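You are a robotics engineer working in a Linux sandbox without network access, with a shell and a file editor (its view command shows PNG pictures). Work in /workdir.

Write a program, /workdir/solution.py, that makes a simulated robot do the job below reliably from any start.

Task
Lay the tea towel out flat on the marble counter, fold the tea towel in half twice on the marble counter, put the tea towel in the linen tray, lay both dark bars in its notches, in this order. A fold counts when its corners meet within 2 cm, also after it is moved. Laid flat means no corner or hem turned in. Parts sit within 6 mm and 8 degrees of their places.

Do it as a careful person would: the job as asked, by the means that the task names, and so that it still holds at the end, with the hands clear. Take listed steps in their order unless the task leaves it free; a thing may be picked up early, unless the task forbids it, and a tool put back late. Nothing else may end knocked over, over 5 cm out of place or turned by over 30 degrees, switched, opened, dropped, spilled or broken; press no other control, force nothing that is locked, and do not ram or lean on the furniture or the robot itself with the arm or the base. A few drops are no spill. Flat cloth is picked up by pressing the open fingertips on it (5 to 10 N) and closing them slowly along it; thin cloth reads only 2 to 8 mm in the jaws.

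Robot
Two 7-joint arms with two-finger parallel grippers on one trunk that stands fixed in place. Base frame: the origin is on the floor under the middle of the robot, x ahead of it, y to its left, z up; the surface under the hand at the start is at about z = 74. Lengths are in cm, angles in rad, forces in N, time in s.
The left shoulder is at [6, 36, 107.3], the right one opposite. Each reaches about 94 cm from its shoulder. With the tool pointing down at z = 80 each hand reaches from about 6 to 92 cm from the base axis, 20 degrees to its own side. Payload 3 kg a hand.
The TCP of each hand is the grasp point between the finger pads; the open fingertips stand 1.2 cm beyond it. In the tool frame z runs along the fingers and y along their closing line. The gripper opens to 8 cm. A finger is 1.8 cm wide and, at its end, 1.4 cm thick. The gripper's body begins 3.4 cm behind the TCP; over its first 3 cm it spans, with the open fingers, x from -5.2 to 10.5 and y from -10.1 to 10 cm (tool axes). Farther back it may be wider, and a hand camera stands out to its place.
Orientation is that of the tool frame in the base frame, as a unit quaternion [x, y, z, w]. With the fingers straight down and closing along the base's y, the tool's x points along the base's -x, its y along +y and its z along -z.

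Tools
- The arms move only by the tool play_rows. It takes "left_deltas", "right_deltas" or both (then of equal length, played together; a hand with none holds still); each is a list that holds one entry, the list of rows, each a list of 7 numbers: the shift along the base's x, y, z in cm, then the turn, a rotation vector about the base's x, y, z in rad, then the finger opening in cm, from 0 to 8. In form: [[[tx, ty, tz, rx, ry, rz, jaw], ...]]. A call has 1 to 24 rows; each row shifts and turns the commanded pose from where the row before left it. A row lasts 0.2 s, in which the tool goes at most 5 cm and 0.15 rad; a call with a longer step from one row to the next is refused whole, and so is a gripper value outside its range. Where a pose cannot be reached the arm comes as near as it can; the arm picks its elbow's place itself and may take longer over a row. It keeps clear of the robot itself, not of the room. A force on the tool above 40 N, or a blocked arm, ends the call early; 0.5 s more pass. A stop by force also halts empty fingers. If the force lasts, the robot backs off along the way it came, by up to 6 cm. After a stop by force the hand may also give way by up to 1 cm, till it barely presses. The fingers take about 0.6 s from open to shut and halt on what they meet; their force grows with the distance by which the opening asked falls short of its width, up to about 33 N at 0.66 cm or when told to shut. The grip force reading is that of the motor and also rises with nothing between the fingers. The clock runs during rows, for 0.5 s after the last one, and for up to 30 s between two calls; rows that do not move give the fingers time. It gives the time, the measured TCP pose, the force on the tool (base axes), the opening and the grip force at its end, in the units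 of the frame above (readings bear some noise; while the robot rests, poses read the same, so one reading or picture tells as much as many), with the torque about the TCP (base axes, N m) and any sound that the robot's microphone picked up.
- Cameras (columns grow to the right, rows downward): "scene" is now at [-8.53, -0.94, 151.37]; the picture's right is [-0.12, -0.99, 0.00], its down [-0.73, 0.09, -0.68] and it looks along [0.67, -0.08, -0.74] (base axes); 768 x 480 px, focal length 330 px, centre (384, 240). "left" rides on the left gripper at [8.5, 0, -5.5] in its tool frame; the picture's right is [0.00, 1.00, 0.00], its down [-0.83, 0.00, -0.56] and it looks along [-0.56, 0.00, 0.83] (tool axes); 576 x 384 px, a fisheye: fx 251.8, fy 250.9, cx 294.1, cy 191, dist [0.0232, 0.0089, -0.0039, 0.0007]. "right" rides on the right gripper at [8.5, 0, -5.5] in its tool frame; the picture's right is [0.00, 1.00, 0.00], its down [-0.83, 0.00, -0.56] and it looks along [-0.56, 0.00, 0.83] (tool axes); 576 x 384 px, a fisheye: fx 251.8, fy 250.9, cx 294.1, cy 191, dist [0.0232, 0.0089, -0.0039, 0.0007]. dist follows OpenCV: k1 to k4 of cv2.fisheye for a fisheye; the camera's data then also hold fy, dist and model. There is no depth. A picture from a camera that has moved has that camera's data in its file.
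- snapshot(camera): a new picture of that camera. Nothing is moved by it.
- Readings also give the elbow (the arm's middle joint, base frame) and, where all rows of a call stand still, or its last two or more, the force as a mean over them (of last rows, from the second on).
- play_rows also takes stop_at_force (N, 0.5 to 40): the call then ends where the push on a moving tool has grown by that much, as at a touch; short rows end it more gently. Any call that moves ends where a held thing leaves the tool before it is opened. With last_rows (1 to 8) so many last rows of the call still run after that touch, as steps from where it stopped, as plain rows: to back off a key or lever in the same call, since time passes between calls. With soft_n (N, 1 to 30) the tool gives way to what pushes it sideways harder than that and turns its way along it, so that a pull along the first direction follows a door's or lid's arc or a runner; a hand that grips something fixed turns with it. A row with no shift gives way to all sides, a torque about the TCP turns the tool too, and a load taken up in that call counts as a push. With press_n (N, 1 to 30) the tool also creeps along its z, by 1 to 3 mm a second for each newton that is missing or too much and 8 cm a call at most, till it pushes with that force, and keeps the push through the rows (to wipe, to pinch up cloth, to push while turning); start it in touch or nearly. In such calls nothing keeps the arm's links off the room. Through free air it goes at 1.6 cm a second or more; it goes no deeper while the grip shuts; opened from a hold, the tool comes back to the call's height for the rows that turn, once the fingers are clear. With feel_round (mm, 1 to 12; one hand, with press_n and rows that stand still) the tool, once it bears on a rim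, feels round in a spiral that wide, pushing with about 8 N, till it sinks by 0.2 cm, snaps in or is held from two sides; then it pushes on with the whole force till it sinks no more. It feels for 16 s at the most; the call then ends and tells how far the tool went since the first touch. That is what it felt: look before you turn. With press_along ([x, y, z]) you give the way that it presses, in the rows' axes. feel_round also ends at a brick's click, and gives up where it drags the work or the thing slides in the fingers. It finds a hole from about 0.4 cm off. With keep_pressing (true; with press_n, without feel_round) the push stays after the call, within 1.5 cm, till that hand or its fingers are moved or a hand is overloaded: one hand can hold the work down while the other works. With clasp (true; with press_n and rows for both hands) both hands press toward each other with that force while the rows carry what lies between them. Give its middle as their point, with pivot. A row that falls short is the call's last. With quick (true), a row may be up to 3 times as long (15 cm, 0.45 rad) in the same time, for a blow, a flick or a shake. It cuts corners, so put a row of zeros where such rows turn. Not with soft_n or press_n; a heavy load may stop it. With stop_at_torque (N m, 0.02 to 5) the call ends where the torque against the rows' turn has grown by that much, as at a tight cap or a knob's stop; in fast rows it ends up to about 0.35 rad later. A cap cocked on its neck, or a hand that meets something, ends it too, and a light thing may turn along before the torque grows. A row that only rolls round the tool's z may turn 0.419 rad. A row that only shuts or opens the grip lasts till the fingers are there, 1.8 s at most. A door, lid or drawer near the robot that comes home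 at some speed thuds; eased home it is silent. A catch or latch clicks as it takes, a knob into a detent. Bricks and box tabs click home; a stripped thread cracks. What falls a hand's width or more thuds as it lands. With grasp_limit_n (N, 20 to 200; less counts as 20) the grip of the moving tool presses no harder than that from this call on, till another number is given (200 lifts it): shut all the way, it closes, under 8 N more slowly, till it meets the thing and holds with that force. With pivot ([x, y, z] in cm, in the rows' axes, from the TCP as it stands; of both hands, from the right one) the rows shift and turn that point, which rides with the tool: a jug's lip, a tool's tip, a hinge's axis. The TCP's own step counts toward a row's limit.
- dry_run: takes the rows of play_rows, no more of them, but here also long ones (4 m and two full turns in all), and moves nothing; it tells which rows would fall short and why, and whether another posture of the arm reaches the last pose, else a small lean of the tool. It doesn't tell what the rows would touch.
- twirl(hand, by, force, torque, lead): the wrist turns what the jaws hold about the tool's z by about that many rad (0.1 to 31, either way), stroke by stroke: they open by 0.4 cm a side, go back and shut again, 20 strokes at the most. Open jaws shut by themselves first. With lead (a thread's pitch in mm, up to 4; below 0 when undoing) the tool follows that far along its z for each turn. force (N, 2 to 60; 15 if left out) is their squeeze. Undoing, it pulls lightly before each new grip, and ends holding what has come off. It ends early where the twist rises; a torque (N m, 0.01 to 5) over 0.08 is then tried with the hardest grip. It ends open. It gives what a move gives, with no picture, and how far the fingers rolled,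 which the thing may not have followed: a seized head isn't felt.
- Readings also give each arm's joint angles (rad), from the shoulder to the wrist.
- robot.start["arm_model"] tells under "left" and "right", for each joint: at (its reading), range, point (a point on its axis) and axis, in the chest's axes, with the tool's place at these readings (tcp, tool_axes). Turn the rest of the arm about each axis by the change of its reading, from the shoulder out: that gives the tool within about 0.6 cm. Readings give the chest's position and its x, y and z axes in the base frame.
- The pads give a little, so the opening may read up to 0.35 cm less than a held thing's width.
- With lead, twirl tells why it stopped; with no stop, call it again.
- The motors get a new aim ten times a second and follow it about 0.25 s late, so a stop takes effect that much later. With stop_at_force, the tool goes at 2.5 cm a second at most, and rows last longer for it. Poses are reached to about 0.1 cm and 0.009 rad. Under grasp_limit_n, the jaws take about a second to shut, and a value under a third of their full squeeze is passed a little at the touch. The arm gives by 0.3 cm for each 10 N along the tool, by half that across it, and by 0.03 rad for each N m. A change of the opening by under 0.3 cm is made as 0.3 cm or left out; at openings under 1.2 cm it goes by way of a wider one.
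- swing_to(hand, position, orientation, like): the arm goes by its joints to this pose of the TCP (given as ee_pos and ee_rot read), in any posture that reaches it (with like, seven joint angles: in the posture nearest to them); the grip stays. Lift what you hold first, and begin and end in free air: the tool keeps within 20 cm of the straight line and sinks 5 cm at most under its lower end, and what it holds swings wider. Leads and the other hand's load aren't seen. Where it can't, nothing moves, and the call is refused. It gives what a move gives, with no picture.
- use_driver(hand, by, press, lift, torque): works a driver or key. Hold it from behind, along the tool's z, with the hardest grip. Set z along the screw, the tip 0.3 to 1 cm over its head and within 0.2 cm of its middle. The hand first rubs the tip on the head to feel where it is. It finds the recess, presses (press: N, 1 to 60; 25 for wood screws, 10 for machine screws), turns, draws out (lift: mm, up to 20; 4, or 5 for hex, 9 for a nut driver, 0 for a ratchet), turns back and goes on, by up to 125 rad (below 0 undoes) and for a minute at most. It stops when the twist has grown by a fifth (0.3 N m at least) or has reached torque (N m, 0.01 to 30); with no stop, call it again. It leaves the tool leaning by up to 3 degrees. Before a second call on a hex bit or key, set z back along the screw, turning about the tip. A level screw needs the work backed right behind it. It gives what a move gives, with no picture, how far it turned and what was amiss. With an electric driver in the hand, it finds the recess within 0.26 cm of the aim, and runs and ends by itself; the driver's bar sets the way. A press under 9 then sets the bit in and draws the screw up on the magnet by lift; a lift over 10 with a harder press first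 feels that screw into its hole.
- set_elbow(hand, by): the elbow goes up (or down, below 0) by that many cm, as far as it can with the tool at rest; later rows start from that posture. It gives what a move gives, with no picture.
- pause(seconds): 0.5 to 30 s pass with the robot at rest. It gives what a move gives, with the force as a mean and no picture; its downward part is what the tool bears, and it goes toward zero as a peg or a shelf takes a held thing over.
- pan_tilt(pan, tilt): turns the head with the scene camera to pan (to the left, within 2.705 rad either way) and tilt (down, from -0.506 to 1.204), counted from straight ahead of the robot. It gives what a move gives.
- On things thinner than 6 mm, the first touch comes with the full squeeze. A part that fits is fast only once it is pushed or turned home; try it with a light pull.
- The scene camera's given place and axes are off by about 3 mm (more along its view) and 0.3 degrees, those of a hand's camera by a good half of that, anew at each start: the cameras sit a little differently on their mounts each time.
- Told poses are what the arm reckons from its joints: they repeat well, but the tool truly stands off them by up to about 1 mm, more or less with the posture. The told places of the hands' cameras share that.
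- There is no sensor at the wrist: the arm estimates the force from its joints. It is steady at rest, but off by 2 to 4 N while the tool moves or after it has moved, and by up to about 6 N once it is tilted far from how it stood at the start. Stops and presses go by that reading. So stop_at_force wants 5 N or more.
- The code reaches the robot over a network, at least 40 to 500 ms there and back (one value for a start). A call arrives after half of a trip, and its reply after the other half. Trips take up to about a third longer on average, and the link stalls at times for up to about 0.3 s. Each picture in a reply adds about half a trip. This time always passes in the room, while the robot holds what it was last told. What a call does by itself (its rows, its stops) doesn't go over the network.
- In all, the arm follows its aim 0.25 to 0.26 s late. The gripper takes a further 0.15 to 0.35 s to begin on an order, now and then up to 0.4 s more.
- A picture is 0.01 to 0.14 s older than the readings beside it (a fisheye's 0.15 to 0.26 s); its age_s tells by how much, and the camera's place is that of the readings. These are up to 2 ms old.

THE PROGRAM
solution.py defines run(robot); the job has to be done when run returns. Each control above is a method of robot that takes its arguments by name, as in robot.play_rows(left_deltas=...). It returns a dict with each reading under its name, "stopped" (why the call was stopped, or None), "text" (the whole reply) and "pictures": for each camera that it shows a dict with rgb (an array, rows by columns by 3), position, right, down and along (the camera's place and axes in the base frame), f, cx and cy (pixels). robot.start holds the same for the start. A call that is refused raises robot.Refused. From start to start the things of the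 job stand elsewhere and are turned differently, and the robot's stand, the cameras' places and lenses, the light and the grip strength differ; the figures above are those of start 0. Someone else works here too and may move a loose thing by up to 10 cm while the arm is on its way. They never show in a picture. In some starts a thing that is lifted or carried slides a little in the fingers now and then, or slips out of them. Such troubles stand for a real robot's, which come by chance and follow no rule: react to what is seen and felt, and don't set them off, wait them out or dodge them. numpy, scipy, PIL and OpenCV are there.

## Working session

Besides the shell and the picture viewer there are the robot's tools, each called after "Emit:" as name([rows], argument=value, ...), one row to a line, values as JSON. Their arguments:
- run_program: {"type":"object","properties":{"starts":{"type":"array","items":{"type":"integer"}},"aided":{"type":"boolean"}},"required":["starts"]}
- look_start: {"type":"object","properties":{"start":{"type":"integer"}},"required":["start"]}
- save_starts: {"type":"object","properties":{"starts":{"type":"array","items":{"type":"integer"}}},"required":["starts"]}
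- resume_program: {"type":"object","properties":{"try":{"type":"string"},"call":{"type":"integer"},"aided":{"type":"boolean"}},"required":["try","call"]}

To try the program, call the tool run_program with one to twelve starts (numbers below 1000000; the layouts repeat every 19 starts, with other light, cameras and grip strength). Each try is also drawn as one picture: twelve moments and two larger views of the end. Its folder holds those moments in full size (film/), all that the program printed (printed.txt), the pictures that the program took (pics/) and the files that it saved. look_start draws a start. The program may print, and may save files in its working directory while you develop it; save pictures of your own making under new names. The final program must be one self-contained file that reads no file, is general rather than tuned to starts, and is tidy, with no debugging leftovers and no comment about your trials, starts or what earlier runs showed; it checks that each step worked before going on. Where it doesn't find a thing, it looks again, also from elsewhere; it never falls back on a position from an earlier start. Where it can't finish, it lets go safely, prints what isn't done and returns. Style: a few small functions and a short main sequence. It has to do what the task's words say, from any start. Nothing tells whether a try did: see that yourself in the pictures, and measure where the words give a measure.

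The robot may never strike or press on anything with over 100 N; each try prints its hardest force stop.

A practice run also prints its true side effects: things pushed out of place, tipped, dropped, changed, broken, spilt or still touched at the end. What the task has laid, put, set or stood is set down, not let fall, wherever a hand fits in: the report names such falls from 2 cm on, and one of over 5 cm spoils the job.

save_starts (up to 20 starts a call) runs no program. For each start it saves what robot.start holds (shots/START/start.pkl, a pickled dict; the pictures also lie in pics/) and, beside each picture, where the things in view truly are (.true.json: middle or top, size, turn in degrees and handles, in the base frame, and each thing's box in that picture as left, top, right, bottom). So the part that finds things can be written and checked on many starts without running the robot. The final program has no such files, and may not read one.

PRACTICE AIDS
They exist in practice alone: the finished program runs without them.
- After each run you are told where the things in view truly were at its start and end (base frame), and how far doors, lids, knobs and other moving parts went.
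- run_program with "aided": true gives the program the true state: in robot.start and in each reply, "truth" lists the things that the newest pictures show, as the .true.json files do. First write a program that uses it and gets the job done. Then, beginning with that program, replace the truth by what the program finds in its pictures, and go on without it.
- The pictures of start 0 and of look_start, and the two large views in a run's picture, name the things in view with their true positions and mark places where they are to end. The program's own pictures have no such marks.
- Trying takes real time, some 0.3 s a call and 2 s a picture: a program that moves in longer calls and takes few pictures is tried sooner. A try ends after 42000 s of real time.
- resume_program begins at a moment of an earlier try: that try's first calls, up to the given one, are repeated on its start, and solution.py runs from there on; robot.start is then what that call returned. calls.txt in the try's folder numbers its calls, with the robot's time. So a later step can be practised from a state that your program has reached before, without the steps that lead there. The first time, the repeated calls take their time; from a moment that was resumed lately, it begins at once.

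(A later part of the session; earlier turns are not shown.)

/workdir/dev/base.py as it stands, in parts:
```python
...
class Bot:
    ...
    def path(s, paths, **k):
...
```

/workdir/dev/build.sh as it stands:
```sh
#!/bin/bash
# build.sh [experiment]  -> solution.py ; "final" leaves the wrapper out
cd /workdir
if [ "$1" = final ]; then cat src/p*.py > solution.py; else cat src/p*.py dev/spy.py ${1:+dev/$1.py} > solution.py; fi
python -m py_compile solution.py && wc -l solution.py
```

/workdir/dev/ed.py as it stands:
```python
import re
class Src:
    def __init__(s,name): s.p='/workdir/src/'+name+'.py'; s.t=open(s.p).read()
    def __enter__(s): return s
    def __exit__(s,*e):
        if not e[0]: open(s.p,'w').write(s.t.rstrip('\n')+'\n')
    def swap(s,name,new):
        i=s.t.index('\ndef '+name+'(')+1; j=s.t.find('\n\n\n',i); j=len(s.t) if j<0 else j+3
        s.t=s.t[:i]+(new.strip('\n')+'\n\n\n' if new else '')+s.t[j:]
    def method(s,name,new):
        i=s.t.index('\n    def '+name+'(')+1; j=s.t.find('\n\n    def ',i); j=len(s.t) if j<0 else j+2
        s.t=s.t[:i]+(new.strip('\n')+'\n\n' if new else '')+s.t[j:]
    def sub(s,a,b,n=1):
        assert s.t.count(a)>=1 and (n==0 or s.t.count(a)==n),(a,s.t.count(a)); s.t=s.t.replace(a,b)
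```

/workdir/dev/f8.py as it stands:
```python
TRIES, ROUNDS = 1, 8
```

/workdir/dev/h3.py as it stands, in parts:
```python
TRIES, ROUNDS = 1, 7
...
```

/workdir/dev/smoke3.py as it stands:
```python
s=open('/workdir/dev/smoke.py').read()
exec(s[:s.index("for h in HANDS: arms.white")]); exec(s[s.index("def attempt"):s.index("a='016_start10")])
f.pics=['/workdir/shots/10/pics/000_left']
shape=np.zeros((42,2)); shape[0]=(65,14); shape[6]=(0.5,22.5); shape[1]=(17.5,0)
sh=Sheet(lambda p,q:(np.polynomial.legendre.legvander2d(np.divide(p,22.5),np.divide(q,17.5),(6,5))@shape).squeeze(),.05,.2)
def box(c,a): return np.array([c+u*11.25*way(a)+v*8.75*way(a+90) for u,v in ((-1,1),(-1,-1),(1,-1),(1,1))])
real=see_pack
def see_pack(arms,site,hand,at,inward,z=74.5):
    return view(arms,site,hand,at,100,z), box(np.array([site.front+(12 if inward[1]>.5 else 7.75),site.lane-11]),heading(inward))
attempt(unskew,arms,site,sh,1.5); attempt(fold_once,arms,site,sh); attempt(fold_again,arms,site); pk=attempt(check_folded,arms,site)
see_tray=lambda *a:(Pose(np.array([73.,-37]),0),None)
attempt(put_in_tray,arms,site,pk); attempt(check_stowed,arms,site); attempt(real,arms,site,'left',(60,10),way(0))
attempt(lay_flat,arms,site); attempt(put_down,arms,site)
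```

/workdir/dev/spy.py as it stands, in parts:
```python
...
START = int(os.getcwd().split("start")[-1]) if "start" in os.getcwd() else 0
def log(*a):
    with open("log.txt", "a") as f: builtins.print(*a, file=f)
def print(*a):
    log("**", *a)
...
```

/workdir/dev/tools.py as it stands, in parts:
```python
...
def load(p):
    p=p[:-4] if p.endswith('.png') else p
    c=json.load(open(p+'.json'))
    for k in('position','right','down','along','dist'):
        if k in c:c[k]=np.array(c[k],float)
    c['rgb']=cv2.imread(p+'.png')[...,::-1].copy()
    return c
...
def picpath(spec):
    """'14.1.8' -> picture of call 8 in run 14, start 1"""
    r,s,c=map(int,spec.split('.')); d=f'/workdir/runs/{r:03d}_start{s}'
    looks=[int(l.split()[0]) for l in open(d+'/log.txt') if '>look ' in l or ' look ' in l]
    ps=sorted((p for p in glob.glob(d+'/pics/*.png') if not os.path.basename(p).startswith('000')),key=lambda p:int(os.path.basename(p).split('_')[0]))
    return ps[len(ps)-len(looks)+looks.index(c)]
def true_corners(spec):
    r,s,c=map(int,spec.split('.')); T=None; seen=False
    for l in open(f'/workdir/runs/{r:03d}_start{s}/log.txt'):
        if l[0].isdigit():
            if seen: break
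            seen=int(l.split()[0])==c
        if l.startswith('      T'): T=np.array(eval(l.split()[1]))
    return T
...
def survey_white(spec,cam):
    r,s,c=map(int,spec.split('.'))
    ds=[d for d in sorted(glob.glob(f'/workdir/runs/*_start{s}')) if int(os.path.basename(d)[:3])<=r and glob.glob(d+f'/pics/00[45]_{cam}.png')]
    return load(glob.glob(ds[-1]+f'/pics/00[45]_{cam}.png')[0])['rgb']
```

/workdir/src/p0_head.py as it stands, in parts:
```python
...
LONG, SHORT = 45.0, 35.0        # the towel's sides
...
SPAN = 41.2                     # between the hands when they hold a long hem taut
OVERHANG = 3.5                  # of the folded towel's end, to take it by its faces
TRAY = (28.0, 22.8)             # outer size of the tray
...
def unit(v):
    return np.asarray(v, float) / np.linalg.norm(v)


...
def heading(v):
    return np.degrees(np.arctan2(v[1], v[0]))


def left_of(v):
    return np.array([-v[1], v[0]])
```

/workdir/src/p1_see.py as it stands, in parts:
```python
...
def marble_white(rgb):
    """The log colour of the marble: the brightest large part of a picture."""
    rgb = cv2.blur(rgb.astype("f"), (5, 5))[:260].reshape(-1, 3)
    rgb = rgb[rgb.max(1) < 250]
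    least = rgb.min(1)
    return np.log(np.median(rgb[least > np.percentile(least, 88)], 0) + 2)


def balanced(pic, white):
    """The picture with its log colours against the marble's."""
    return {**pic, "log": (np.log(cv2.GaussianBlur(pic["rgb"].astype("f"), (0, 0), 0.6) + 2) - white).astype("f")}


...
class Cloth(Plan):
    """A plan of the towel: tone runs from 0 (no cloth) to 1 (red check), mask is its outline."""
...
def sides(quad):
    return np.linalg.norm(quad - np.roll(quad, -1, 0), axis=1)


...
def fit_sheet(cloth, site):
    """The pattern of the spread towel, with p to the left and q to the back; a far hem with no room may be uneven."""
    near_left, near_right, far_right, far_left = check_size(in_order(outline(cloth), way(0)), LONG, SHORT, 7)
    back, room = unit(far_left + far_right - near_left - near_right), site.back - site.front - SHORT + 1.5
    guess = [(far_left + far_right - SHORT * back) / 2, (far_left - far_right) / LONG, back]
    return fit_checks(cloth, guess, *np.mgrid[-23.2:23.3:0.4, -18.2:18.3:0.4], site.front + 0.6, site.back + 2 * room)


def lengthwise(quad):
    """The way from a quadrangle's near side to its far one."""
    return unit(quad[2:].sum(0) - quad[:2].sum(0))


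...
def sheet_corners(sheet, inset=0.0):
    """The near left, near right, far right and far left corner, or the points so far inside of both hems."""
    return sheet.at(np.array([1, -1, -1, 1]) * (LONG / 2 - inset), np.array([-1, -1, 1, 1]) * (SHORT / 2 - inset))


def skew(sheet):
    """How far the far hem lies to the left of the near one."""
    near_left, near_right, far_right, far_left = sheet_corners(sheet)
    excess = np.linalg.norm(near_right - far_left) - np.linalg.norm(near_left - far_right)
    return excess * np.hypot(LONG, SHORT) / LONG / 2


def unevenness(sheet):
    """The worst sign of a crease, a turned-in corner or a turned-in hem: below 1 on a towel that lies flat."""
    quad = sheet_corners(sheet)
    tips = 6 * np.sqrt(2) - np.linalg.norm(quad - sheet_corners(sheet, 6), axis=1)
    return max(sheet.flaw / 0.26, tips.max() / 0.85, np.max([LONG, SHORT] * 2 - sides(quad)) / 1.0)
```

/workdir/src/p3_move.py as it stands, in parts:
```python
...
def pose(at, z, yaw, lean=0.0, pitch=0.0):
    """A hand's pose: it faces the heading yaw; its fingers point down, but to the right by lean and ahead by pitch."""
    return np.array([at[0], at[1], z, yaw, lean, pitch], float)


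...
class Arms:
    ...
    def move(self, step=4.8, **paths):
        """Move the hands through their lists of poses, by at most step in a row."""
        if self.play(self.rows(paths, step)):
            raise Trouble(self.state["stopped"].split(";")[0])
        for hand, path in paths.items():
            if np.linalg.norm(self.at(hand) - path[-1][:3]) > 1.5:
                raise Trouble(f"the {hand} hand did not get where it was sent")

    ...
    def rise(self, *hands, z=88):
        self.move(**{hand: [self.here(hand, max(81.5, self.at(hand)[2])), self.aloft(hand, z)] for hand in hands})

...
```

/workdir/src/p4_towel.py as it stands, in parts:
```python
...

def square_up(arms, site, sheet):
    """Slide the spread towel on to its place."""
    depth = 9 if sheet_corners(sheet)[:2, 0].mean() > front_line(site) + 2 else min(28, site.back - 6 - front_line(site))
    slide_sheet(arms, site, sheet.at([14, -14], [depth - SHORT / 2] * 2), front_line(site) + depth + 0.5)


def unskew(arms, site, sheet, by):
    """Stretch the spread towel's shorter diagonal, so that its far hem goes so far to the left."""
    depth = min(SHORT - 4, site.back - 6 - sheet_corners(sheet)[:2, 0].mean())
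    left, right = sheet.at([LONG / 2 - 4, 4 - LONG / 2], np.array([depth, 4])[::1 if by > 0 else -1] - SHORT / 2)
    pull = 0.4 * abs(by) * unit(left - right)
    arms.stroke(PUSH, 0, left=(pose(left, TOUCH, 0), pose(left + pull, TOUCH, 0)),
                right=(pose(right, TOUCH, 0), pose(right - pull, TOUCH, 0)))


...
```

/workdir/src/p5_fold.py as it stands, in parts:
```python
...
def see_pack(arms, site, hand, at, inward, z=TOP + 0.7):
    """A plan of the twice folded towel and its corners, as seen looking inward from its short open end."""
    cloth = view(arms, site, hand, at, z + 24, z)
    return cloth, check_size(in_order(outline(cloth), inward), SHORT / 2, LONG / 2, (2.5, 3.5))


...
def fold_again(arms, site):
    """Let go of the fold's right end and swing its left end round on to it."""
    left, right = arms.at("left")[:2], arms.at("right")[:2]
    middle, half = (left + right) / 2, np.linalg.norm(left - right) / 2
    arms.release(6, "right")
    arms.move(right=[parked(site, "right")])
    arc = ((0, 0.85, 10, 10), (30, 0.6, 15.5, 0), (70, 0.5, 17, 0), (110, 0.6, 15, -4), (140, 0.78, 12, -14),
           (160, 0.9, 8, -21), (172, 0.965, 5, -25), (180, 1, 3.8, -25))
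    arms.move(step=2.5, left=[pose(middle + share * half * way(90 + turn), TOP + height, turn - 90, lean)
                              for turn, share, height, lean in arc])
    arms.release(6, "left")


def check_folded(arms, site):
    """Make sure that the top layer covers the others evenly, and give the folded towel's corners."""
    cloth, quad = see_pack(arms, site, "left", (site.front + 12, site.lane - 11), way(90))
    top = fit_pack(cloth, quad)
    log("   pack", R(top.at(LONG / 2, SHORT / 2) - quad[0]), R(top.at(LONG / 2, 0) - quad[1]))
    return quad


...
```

View /workdir/v/a.png

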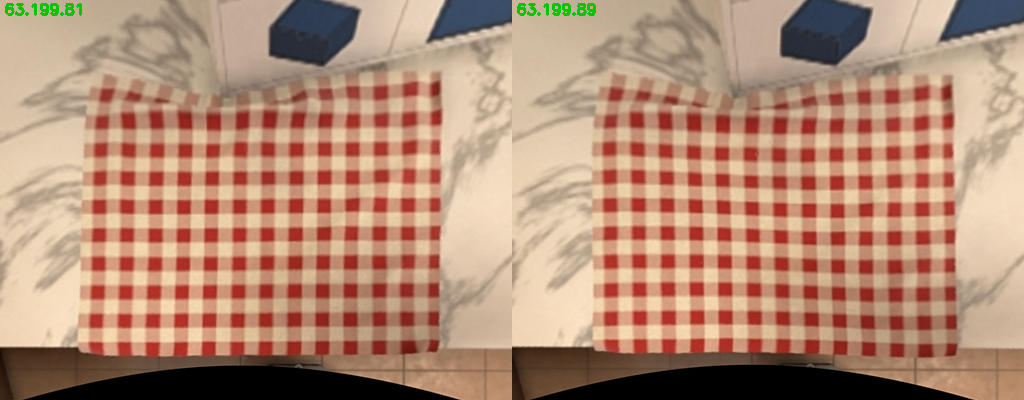

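```bash
cd /workdir; cat dev/tools.py | head -70; ls dev; ls keep | wc -l; ls keep | sed 's/_start.*//' | uniq -c | tr '\n' ' '
```

```text
import cv2,numpy as np,json,pickle,glob,os,sys
def proj(c,P):
    d=np.asarray(P,float)-c['position']
    x,y,z=d@c['right'],d@c['down'],d@c['along']
    if 'dist' in c:
        r=np.maximum(np.hypot(x,y),1e-9);th=np.arctan2(r,z);k=c['dist']
        td=th*(1+k[0]*th**2+k[1]*th**4+k[2]*th**6+k[3]*th**8)
        return np.stack([c['cx']+c['f']*td*x/r,c['cy']+c['fy']*td*y/r],-1)
    return np.stack([c['cx']+c['f']*x/z,c['cy']+c['f']*y/z],-1)
def load(p):
    p=p[:-4] if p.endswith('.png') else p
    c=json.load(open(p+'.json'))
    for k in('position','right','down','along','dist'):
        if k in c:c[k]=np.array(c[k],float)
    c['rgb']=cv2.imread(p+'.png')[...,::-1].copy()
    return c
def top(c,x0,x1,y0,y1,s,z=74.1):
    X,Y=np.meshgrid(x1-np.arange(int((x1-x0)*s))/s,y1-np.arange(int((y1-y0)*s))/s,indexing='ij')
    uv=proj(c,np.stack([X,Y,np.full_like(X,z)],-1)).astype('f')
    return cv2.remap(c['rgb'][...,::-1].copy(),uv[...,0],uv[...,1],cv2.INTER_CUBIC)
def truth(i,name):
    out=[]
    for c in('scene','left','right'):
        for x in json.load(open(f'/workdir/shots/{i}/pics/000_{c}.true.json'))['things']:
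            x.pop('box',None)
            if x['name']==name and x not in out: out.append(x)
    return out
def grid(ims,n):
    h=max(i.shape[0] for i in ims);w=max(i.shape[1] for i in ims)
    ims=[cv2.copyMakeBorder(i,0,h-i.shape[0],0,w-i.shape[1],0) for i in ims]
    while len(ims)%n: ims.append(ims[0]*0)
    return np.vstack([np.hstack(ims[i:i+n]) for i in range(0,len(ims),n)])
def picpath(spec):
    """'14.1.8' -> picture of call 8 in run 14, start 1"""
    r,s,c=map(int,spec.split('.')); d=f'/workdir/runs/{r:03d}_start{s}'
    looks=[int(l.split()[0]) for l in open(d+'/log.txt') if '>look ' in l or ' look ' in l]
    ps=sorted((p for p in glob.glob(d+'/pics/*.png') if not os.path.basename(p).startswith('000')),key=lambda p:int(os.path.basename(p).split('_')[0]))
    return ps[len(ps)-len(looks)+looks.index(c)]
def true_corners(spec):
    r,s,c=map(int,spec.split('.')); T=None; seen=False
    for l in open(f'/workdir/runs/{r:03d}_start{s}/log.txt'):
        if l[0].isdigit():
            if seen: break
            seen=int(l.split()[0])==c
        if l.startswith('      T'): T=np.array(eval(l.split()[1]))
    return T
def layout(i):
    t=truth(i%19,'marble counter')[0]['top']; return t[0]-29.5,t[1]
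def survey_white(spec,cam):
    r,s,c=map(int,spec.split('.'))
    ds=[d for d in sorted(glob.glob(f'/workdir/runs/*_start{s}')) if int(os.path.basename(d)[:3])<=r and glob.glob(d+f'/pics/00[45]_{cam}.png')]
    return load(glob.glob(ds[-1]+f'/pics/00[45]_{cam}.png')[0])['rgb']
base.py
build.sh
c1.py
c2.py
c3.py
chir.py
crop.py
droop.py
dry.py
e1.py
e10.py
e2.py
e3.py
e4.py
e5.py
e6.py
e7.py
e8.py
e9.py
ed.py
endv.py
f1.py
f1q.py
f2.py
f2q.py
f3.py
f4.py
f5.py
f6.py
f7.py
f8.py
f9.py
f9q.py
fq.py
g1.py
h1.py
h2.py
h3.py
hang.py
jq.py
last.py
lays.py
m1q.py
packv.py
pics.py
pinches.py
pq.py
pstat.py
qq.py
rawv.py
sheet.py
smoke.py
smoke2.py
smoke3.py
spy.py
story.py
stripv.py
t2.py
t3.py
t4.py
t_bar.py
t_card.py
t_corner.py
t_pack.py
t_sheet.py
t_sheet2.py
t_shift.py
t_top.py
t_tray.py
tails.py
tips.py
tools.py
trayv.py
tri.py
tt.py
tv.py
var.sh
x1.py
x10.py
x11.py
x12.py
x13.py
x14.py
x2.py
x3.py
x4.py
x5.py
x6.py
x7.py
x8.py
x9.py
z1.py
zc.py
160
      6 044       6 045       8 046      12 047      12 050      12 052      12 053      12 054      12 056      12 057      12 058      12 059       8 061      12 062      12 063 
```

```bash
cd /workdir; python - <<'E'
import sys; sys.path.insert(0,'dev')
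from ed import Src
with Src('p4_towel') as s:
    s.sub('pull = 0.4 * abs(by) * unit(left - right)','pull = (0.5 + 0.5 * abs(by)) * unit(left - right)')
    s.sub('''                square_up(arms, site, sheet)
            else:''','''                square_up(arms, site, sheet)
            elif abs(skew(sheet) - SKEW) > 0.5 + 0.05 * done:
                unskew(arms, site, sheet, SKEW - skew(sheet))
            else:''')
with Src('p0_head') as s:
    s.sub('''OVERHANG = 3.5''','''SKEW = 0.6                      # of the spread towel, with which its layers come out even
OVERHANG = 3.5''')
with Src('p5_fold') as s:
    s.sub('(2.5, 3.5))','(2.5, 5.5))')
    s.sub('''    arc = ((0, 0.85, 10, 10), (30, 0.6, 15.5, 0), (70, 0.5, 17, 0), (110, 0.6, 15, -4), (140, 0.78, 12, -14),
           (160, 0.9, 8, -21), (172, 0.965, 5, -25), (180, 1, 3.8, -25))
''','''    arc = ARC
''')
    s.sub('''def check_folded(''','''def brush(arms, quad, z):
    """Brush a wave out of the top layer, from the fold toward the open corner, without bearing on it."""
    inward = lengthwise(quad)
    start, end = (quad[3] - 4.5 * left_of(inward) - way_on * inward for way_on in (4, LONG / 2 + 2))
    at = lambda point, height: pose(point, height, heading(-inward))
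    arms.jaw["left"] = 4
    arms.move(left=[at(start, 82)])
    arms.move(step=1, left=[at(start, z), at(end, z)])
    arms.rise("left")


def check_folded(''')
open('dev/h4.py','w').write('''TRIES, ROUNDS = 1, 8
ARC = [((0,.975,5,10),(25,.9,8,2),(60,.85,10,0),(110,.85,10,-4),(140,.9,8,-14),(160,.965,5.5,-21),(180,1,3.8,-25)),
       ((0, 0.85, 10, 10), (30, 0.6, 15.5, 0), (70, 0.5, 17, 0), (110, 0.6, 15, -4), (140, 0.78, 12, -14), (160, 0.9, 8, -21), (172, 0.965, 5, -25), (180, 1, 3.8, -25))][START % 2]
_check = check_folded
def check_folded(arms, site):
    quad = _check(arms, site)
    for z in (76.6, 76.1):
        brush(arms, quad, z)
        quad = _check(arms, site)
    return quad
''')
E
dev/build.sh h4; sed -i 's/^attempt(unskew/attempt(brush,arms,box(np.array([57.,3]),90),76.2); attempt(unskew/' dev/smoke3.py; python dev/smoke3.py 2>&1 | tail -20; cat dev/t_sheet2.py
```

```text
1352 solution.py
brush ok None
unskew ok None
fold_once ok None
fold_again ok None
check_folded ok [[48.45 -8.05]  [65.95 -8.05]  [65.95 14.45]  [48.45 14.45]]
put_in_tray ok None
check_stowed Trouble the towel does not lie neatly in the tray
see_pack Trouble the towel is out of shape
lay_flat ok None
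put_down ok None
import sys,time;sys.path.insert(0,'/workdir/dev')
from tools import *
exec(''.join(open(f).read() for f in sorted(glob.glob('/workdir/src/p[012]*.py'))))
for spec in sys.argv[1:]:
    s=int(spec.split('.')[1]); F,cy=layout(s); path=picpath(spec); c=load(path); pic=balanced(c,marble_white(survey_white(spec,path[:-4].split('_')[-1])))
    cloth=Cloth(pic,Counter(F,cy+50.5)); sh=fit_sheet(cloth,F); T=true_corners(spec)
    P,Q=np.array([1,-1,-1,1]),np.array([-1,-1,1,1]); q=sh.at(22.5*P,17.5*Q); T=T[[np.linalg.norm(T[:,:2]-x,axis=1).argmin() for x in q]]
    short=np.linalg.norm(q-sh.at(16.5*P,11.5*Q),axis=1)-8.49
    tips=cloth.at(cv2.GaussianBlur(cloth.tone,(0,0),1.2),sh.at(21.85*P,16.75*Q))
    print(spec,f'{sh.flaw:.2f}','short',short.round(1),'tip',tips.round(2),'q-T',(q-T[:,:2]).round(1).tolist(),'mid',(sh.at([22.5,-22.5],[0,0])-(T[[0,1],:2]+T[[3,2],:2])/2).round(1).tolist())
```

```bash
cd /workdir; ls runs/054_start*/pics 2>/dev/null | head -3; ls -la runs/054_start*/ | head -12; du -sh keep runs; cat > dev/t_sheet3.py <<'E'
import sys,time,re;sys.path.insert(0,'/workdir/dev')
from tools import *
exec(''.join(open(f).read() for f in sorted(glob.glob('/workdir/src/p[012]*.py'))))
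Site = namedtuple("Site", "front left back lane")
def cases(runs):
  for r in runs:
    for d in sorted(glob.glob(f'/workdir/runs/{r:03d}_start*')):
        s=int(d.split('start')[1]); site=None
        for l in open(d+'/log.txt'):
            if l[0].isdigit(): n=l.split()[0]
            if l.startswith('   survey'): site=Site(*eval(l.split()[1]))
            if l.startswith('   fit_sheet') and site and len(site)==4: yield f'{r}.{s}.{n}',site
def cloth_of(spec,site,z=74.1):
    path=picpath(spec); return Cloth(balanced(load(path),marble_white(survey_white(spec,path[:-4].split('_')[-1]))),site,z)
if __name__=='__main__':
  for spec,site in cases(map(int,sys.argv[1:])):
    try: cloth=cloth_of(spec,site); t=time.time(); sh=fit_sheet(cloth,site); t=time.time()-t
    except Exception as e: print(spec,'ERR',str(e)[:50],flush=True); continue
    T=true_corners(spec); q=sheet_corners(sh); T=T[[np.linalg.norm(T[:,:2]-x,axis=1).argmin() for x in q]]
    print(spec,spec and int(spec.split('.')[1])%19,f'U {unevenness(sh):.2f} std {sh.misfit:.3f} flaw {sh.flaw:.2f} t {t:.1f}','sides',sides(q).round(1).tolist(),'mid',(sh.at([22.5,-22.5],[0,0])-(T[[0,1],:2]+T[[3,2],:2])/2).round(1).tolist(),'near',(T[:2,0]-site.front).round(1).tolist(),flush=True)
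E
python - <<'E'
t=open('/workdir/dev/tools.py').read()
t=t.replace("for p in glob.glob(d+'/pics/*.png')","for p in glob.glob(d.replace('/runs/','/keep/')+'/pics/*.png')")
t=t.replace("glob.glob(f'/workdir/runs/*_start{s}')","glob.glob(f'/workdir/keep/*_start{s}')")
open('/workdir/dev/tools.py','w').write(t)
E
(python dev/t_sheet3.py 50 52 53 54 56 57 58 59 61 62 63 > sheet_old.txt 2>&1 &)
```

```text
runs/054_start107/pics:
000_left.json
000_left.png
runs/054_start107/:
total 1704
drwxr-xr-x   4 agent agent    4096 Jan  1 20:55 .
drwxr-xr-x 279 agent agent   12288 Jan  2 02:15 ..
-rw-r--r--   1 agent agent    3178 Jan  1  1970 calls.txt
drwxr-xr-x   2 agent agent    4096 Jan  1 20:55 film
-rw-r--r--   1 agent agent 1624757 Jan  1  1970 film.png
-rw-r--r--   1 agent agent   20153 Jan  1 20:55 log.txt
drwxr-xr-x   2 agent agent    4096 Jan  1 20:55 pics
-rw-r--r--   1 agent agent       0 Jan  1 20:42 printed.txt
-rw-r--r--   1 agent agent   63735 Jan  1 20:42 solution.py

1.3G	keep
2.3G	runs
```

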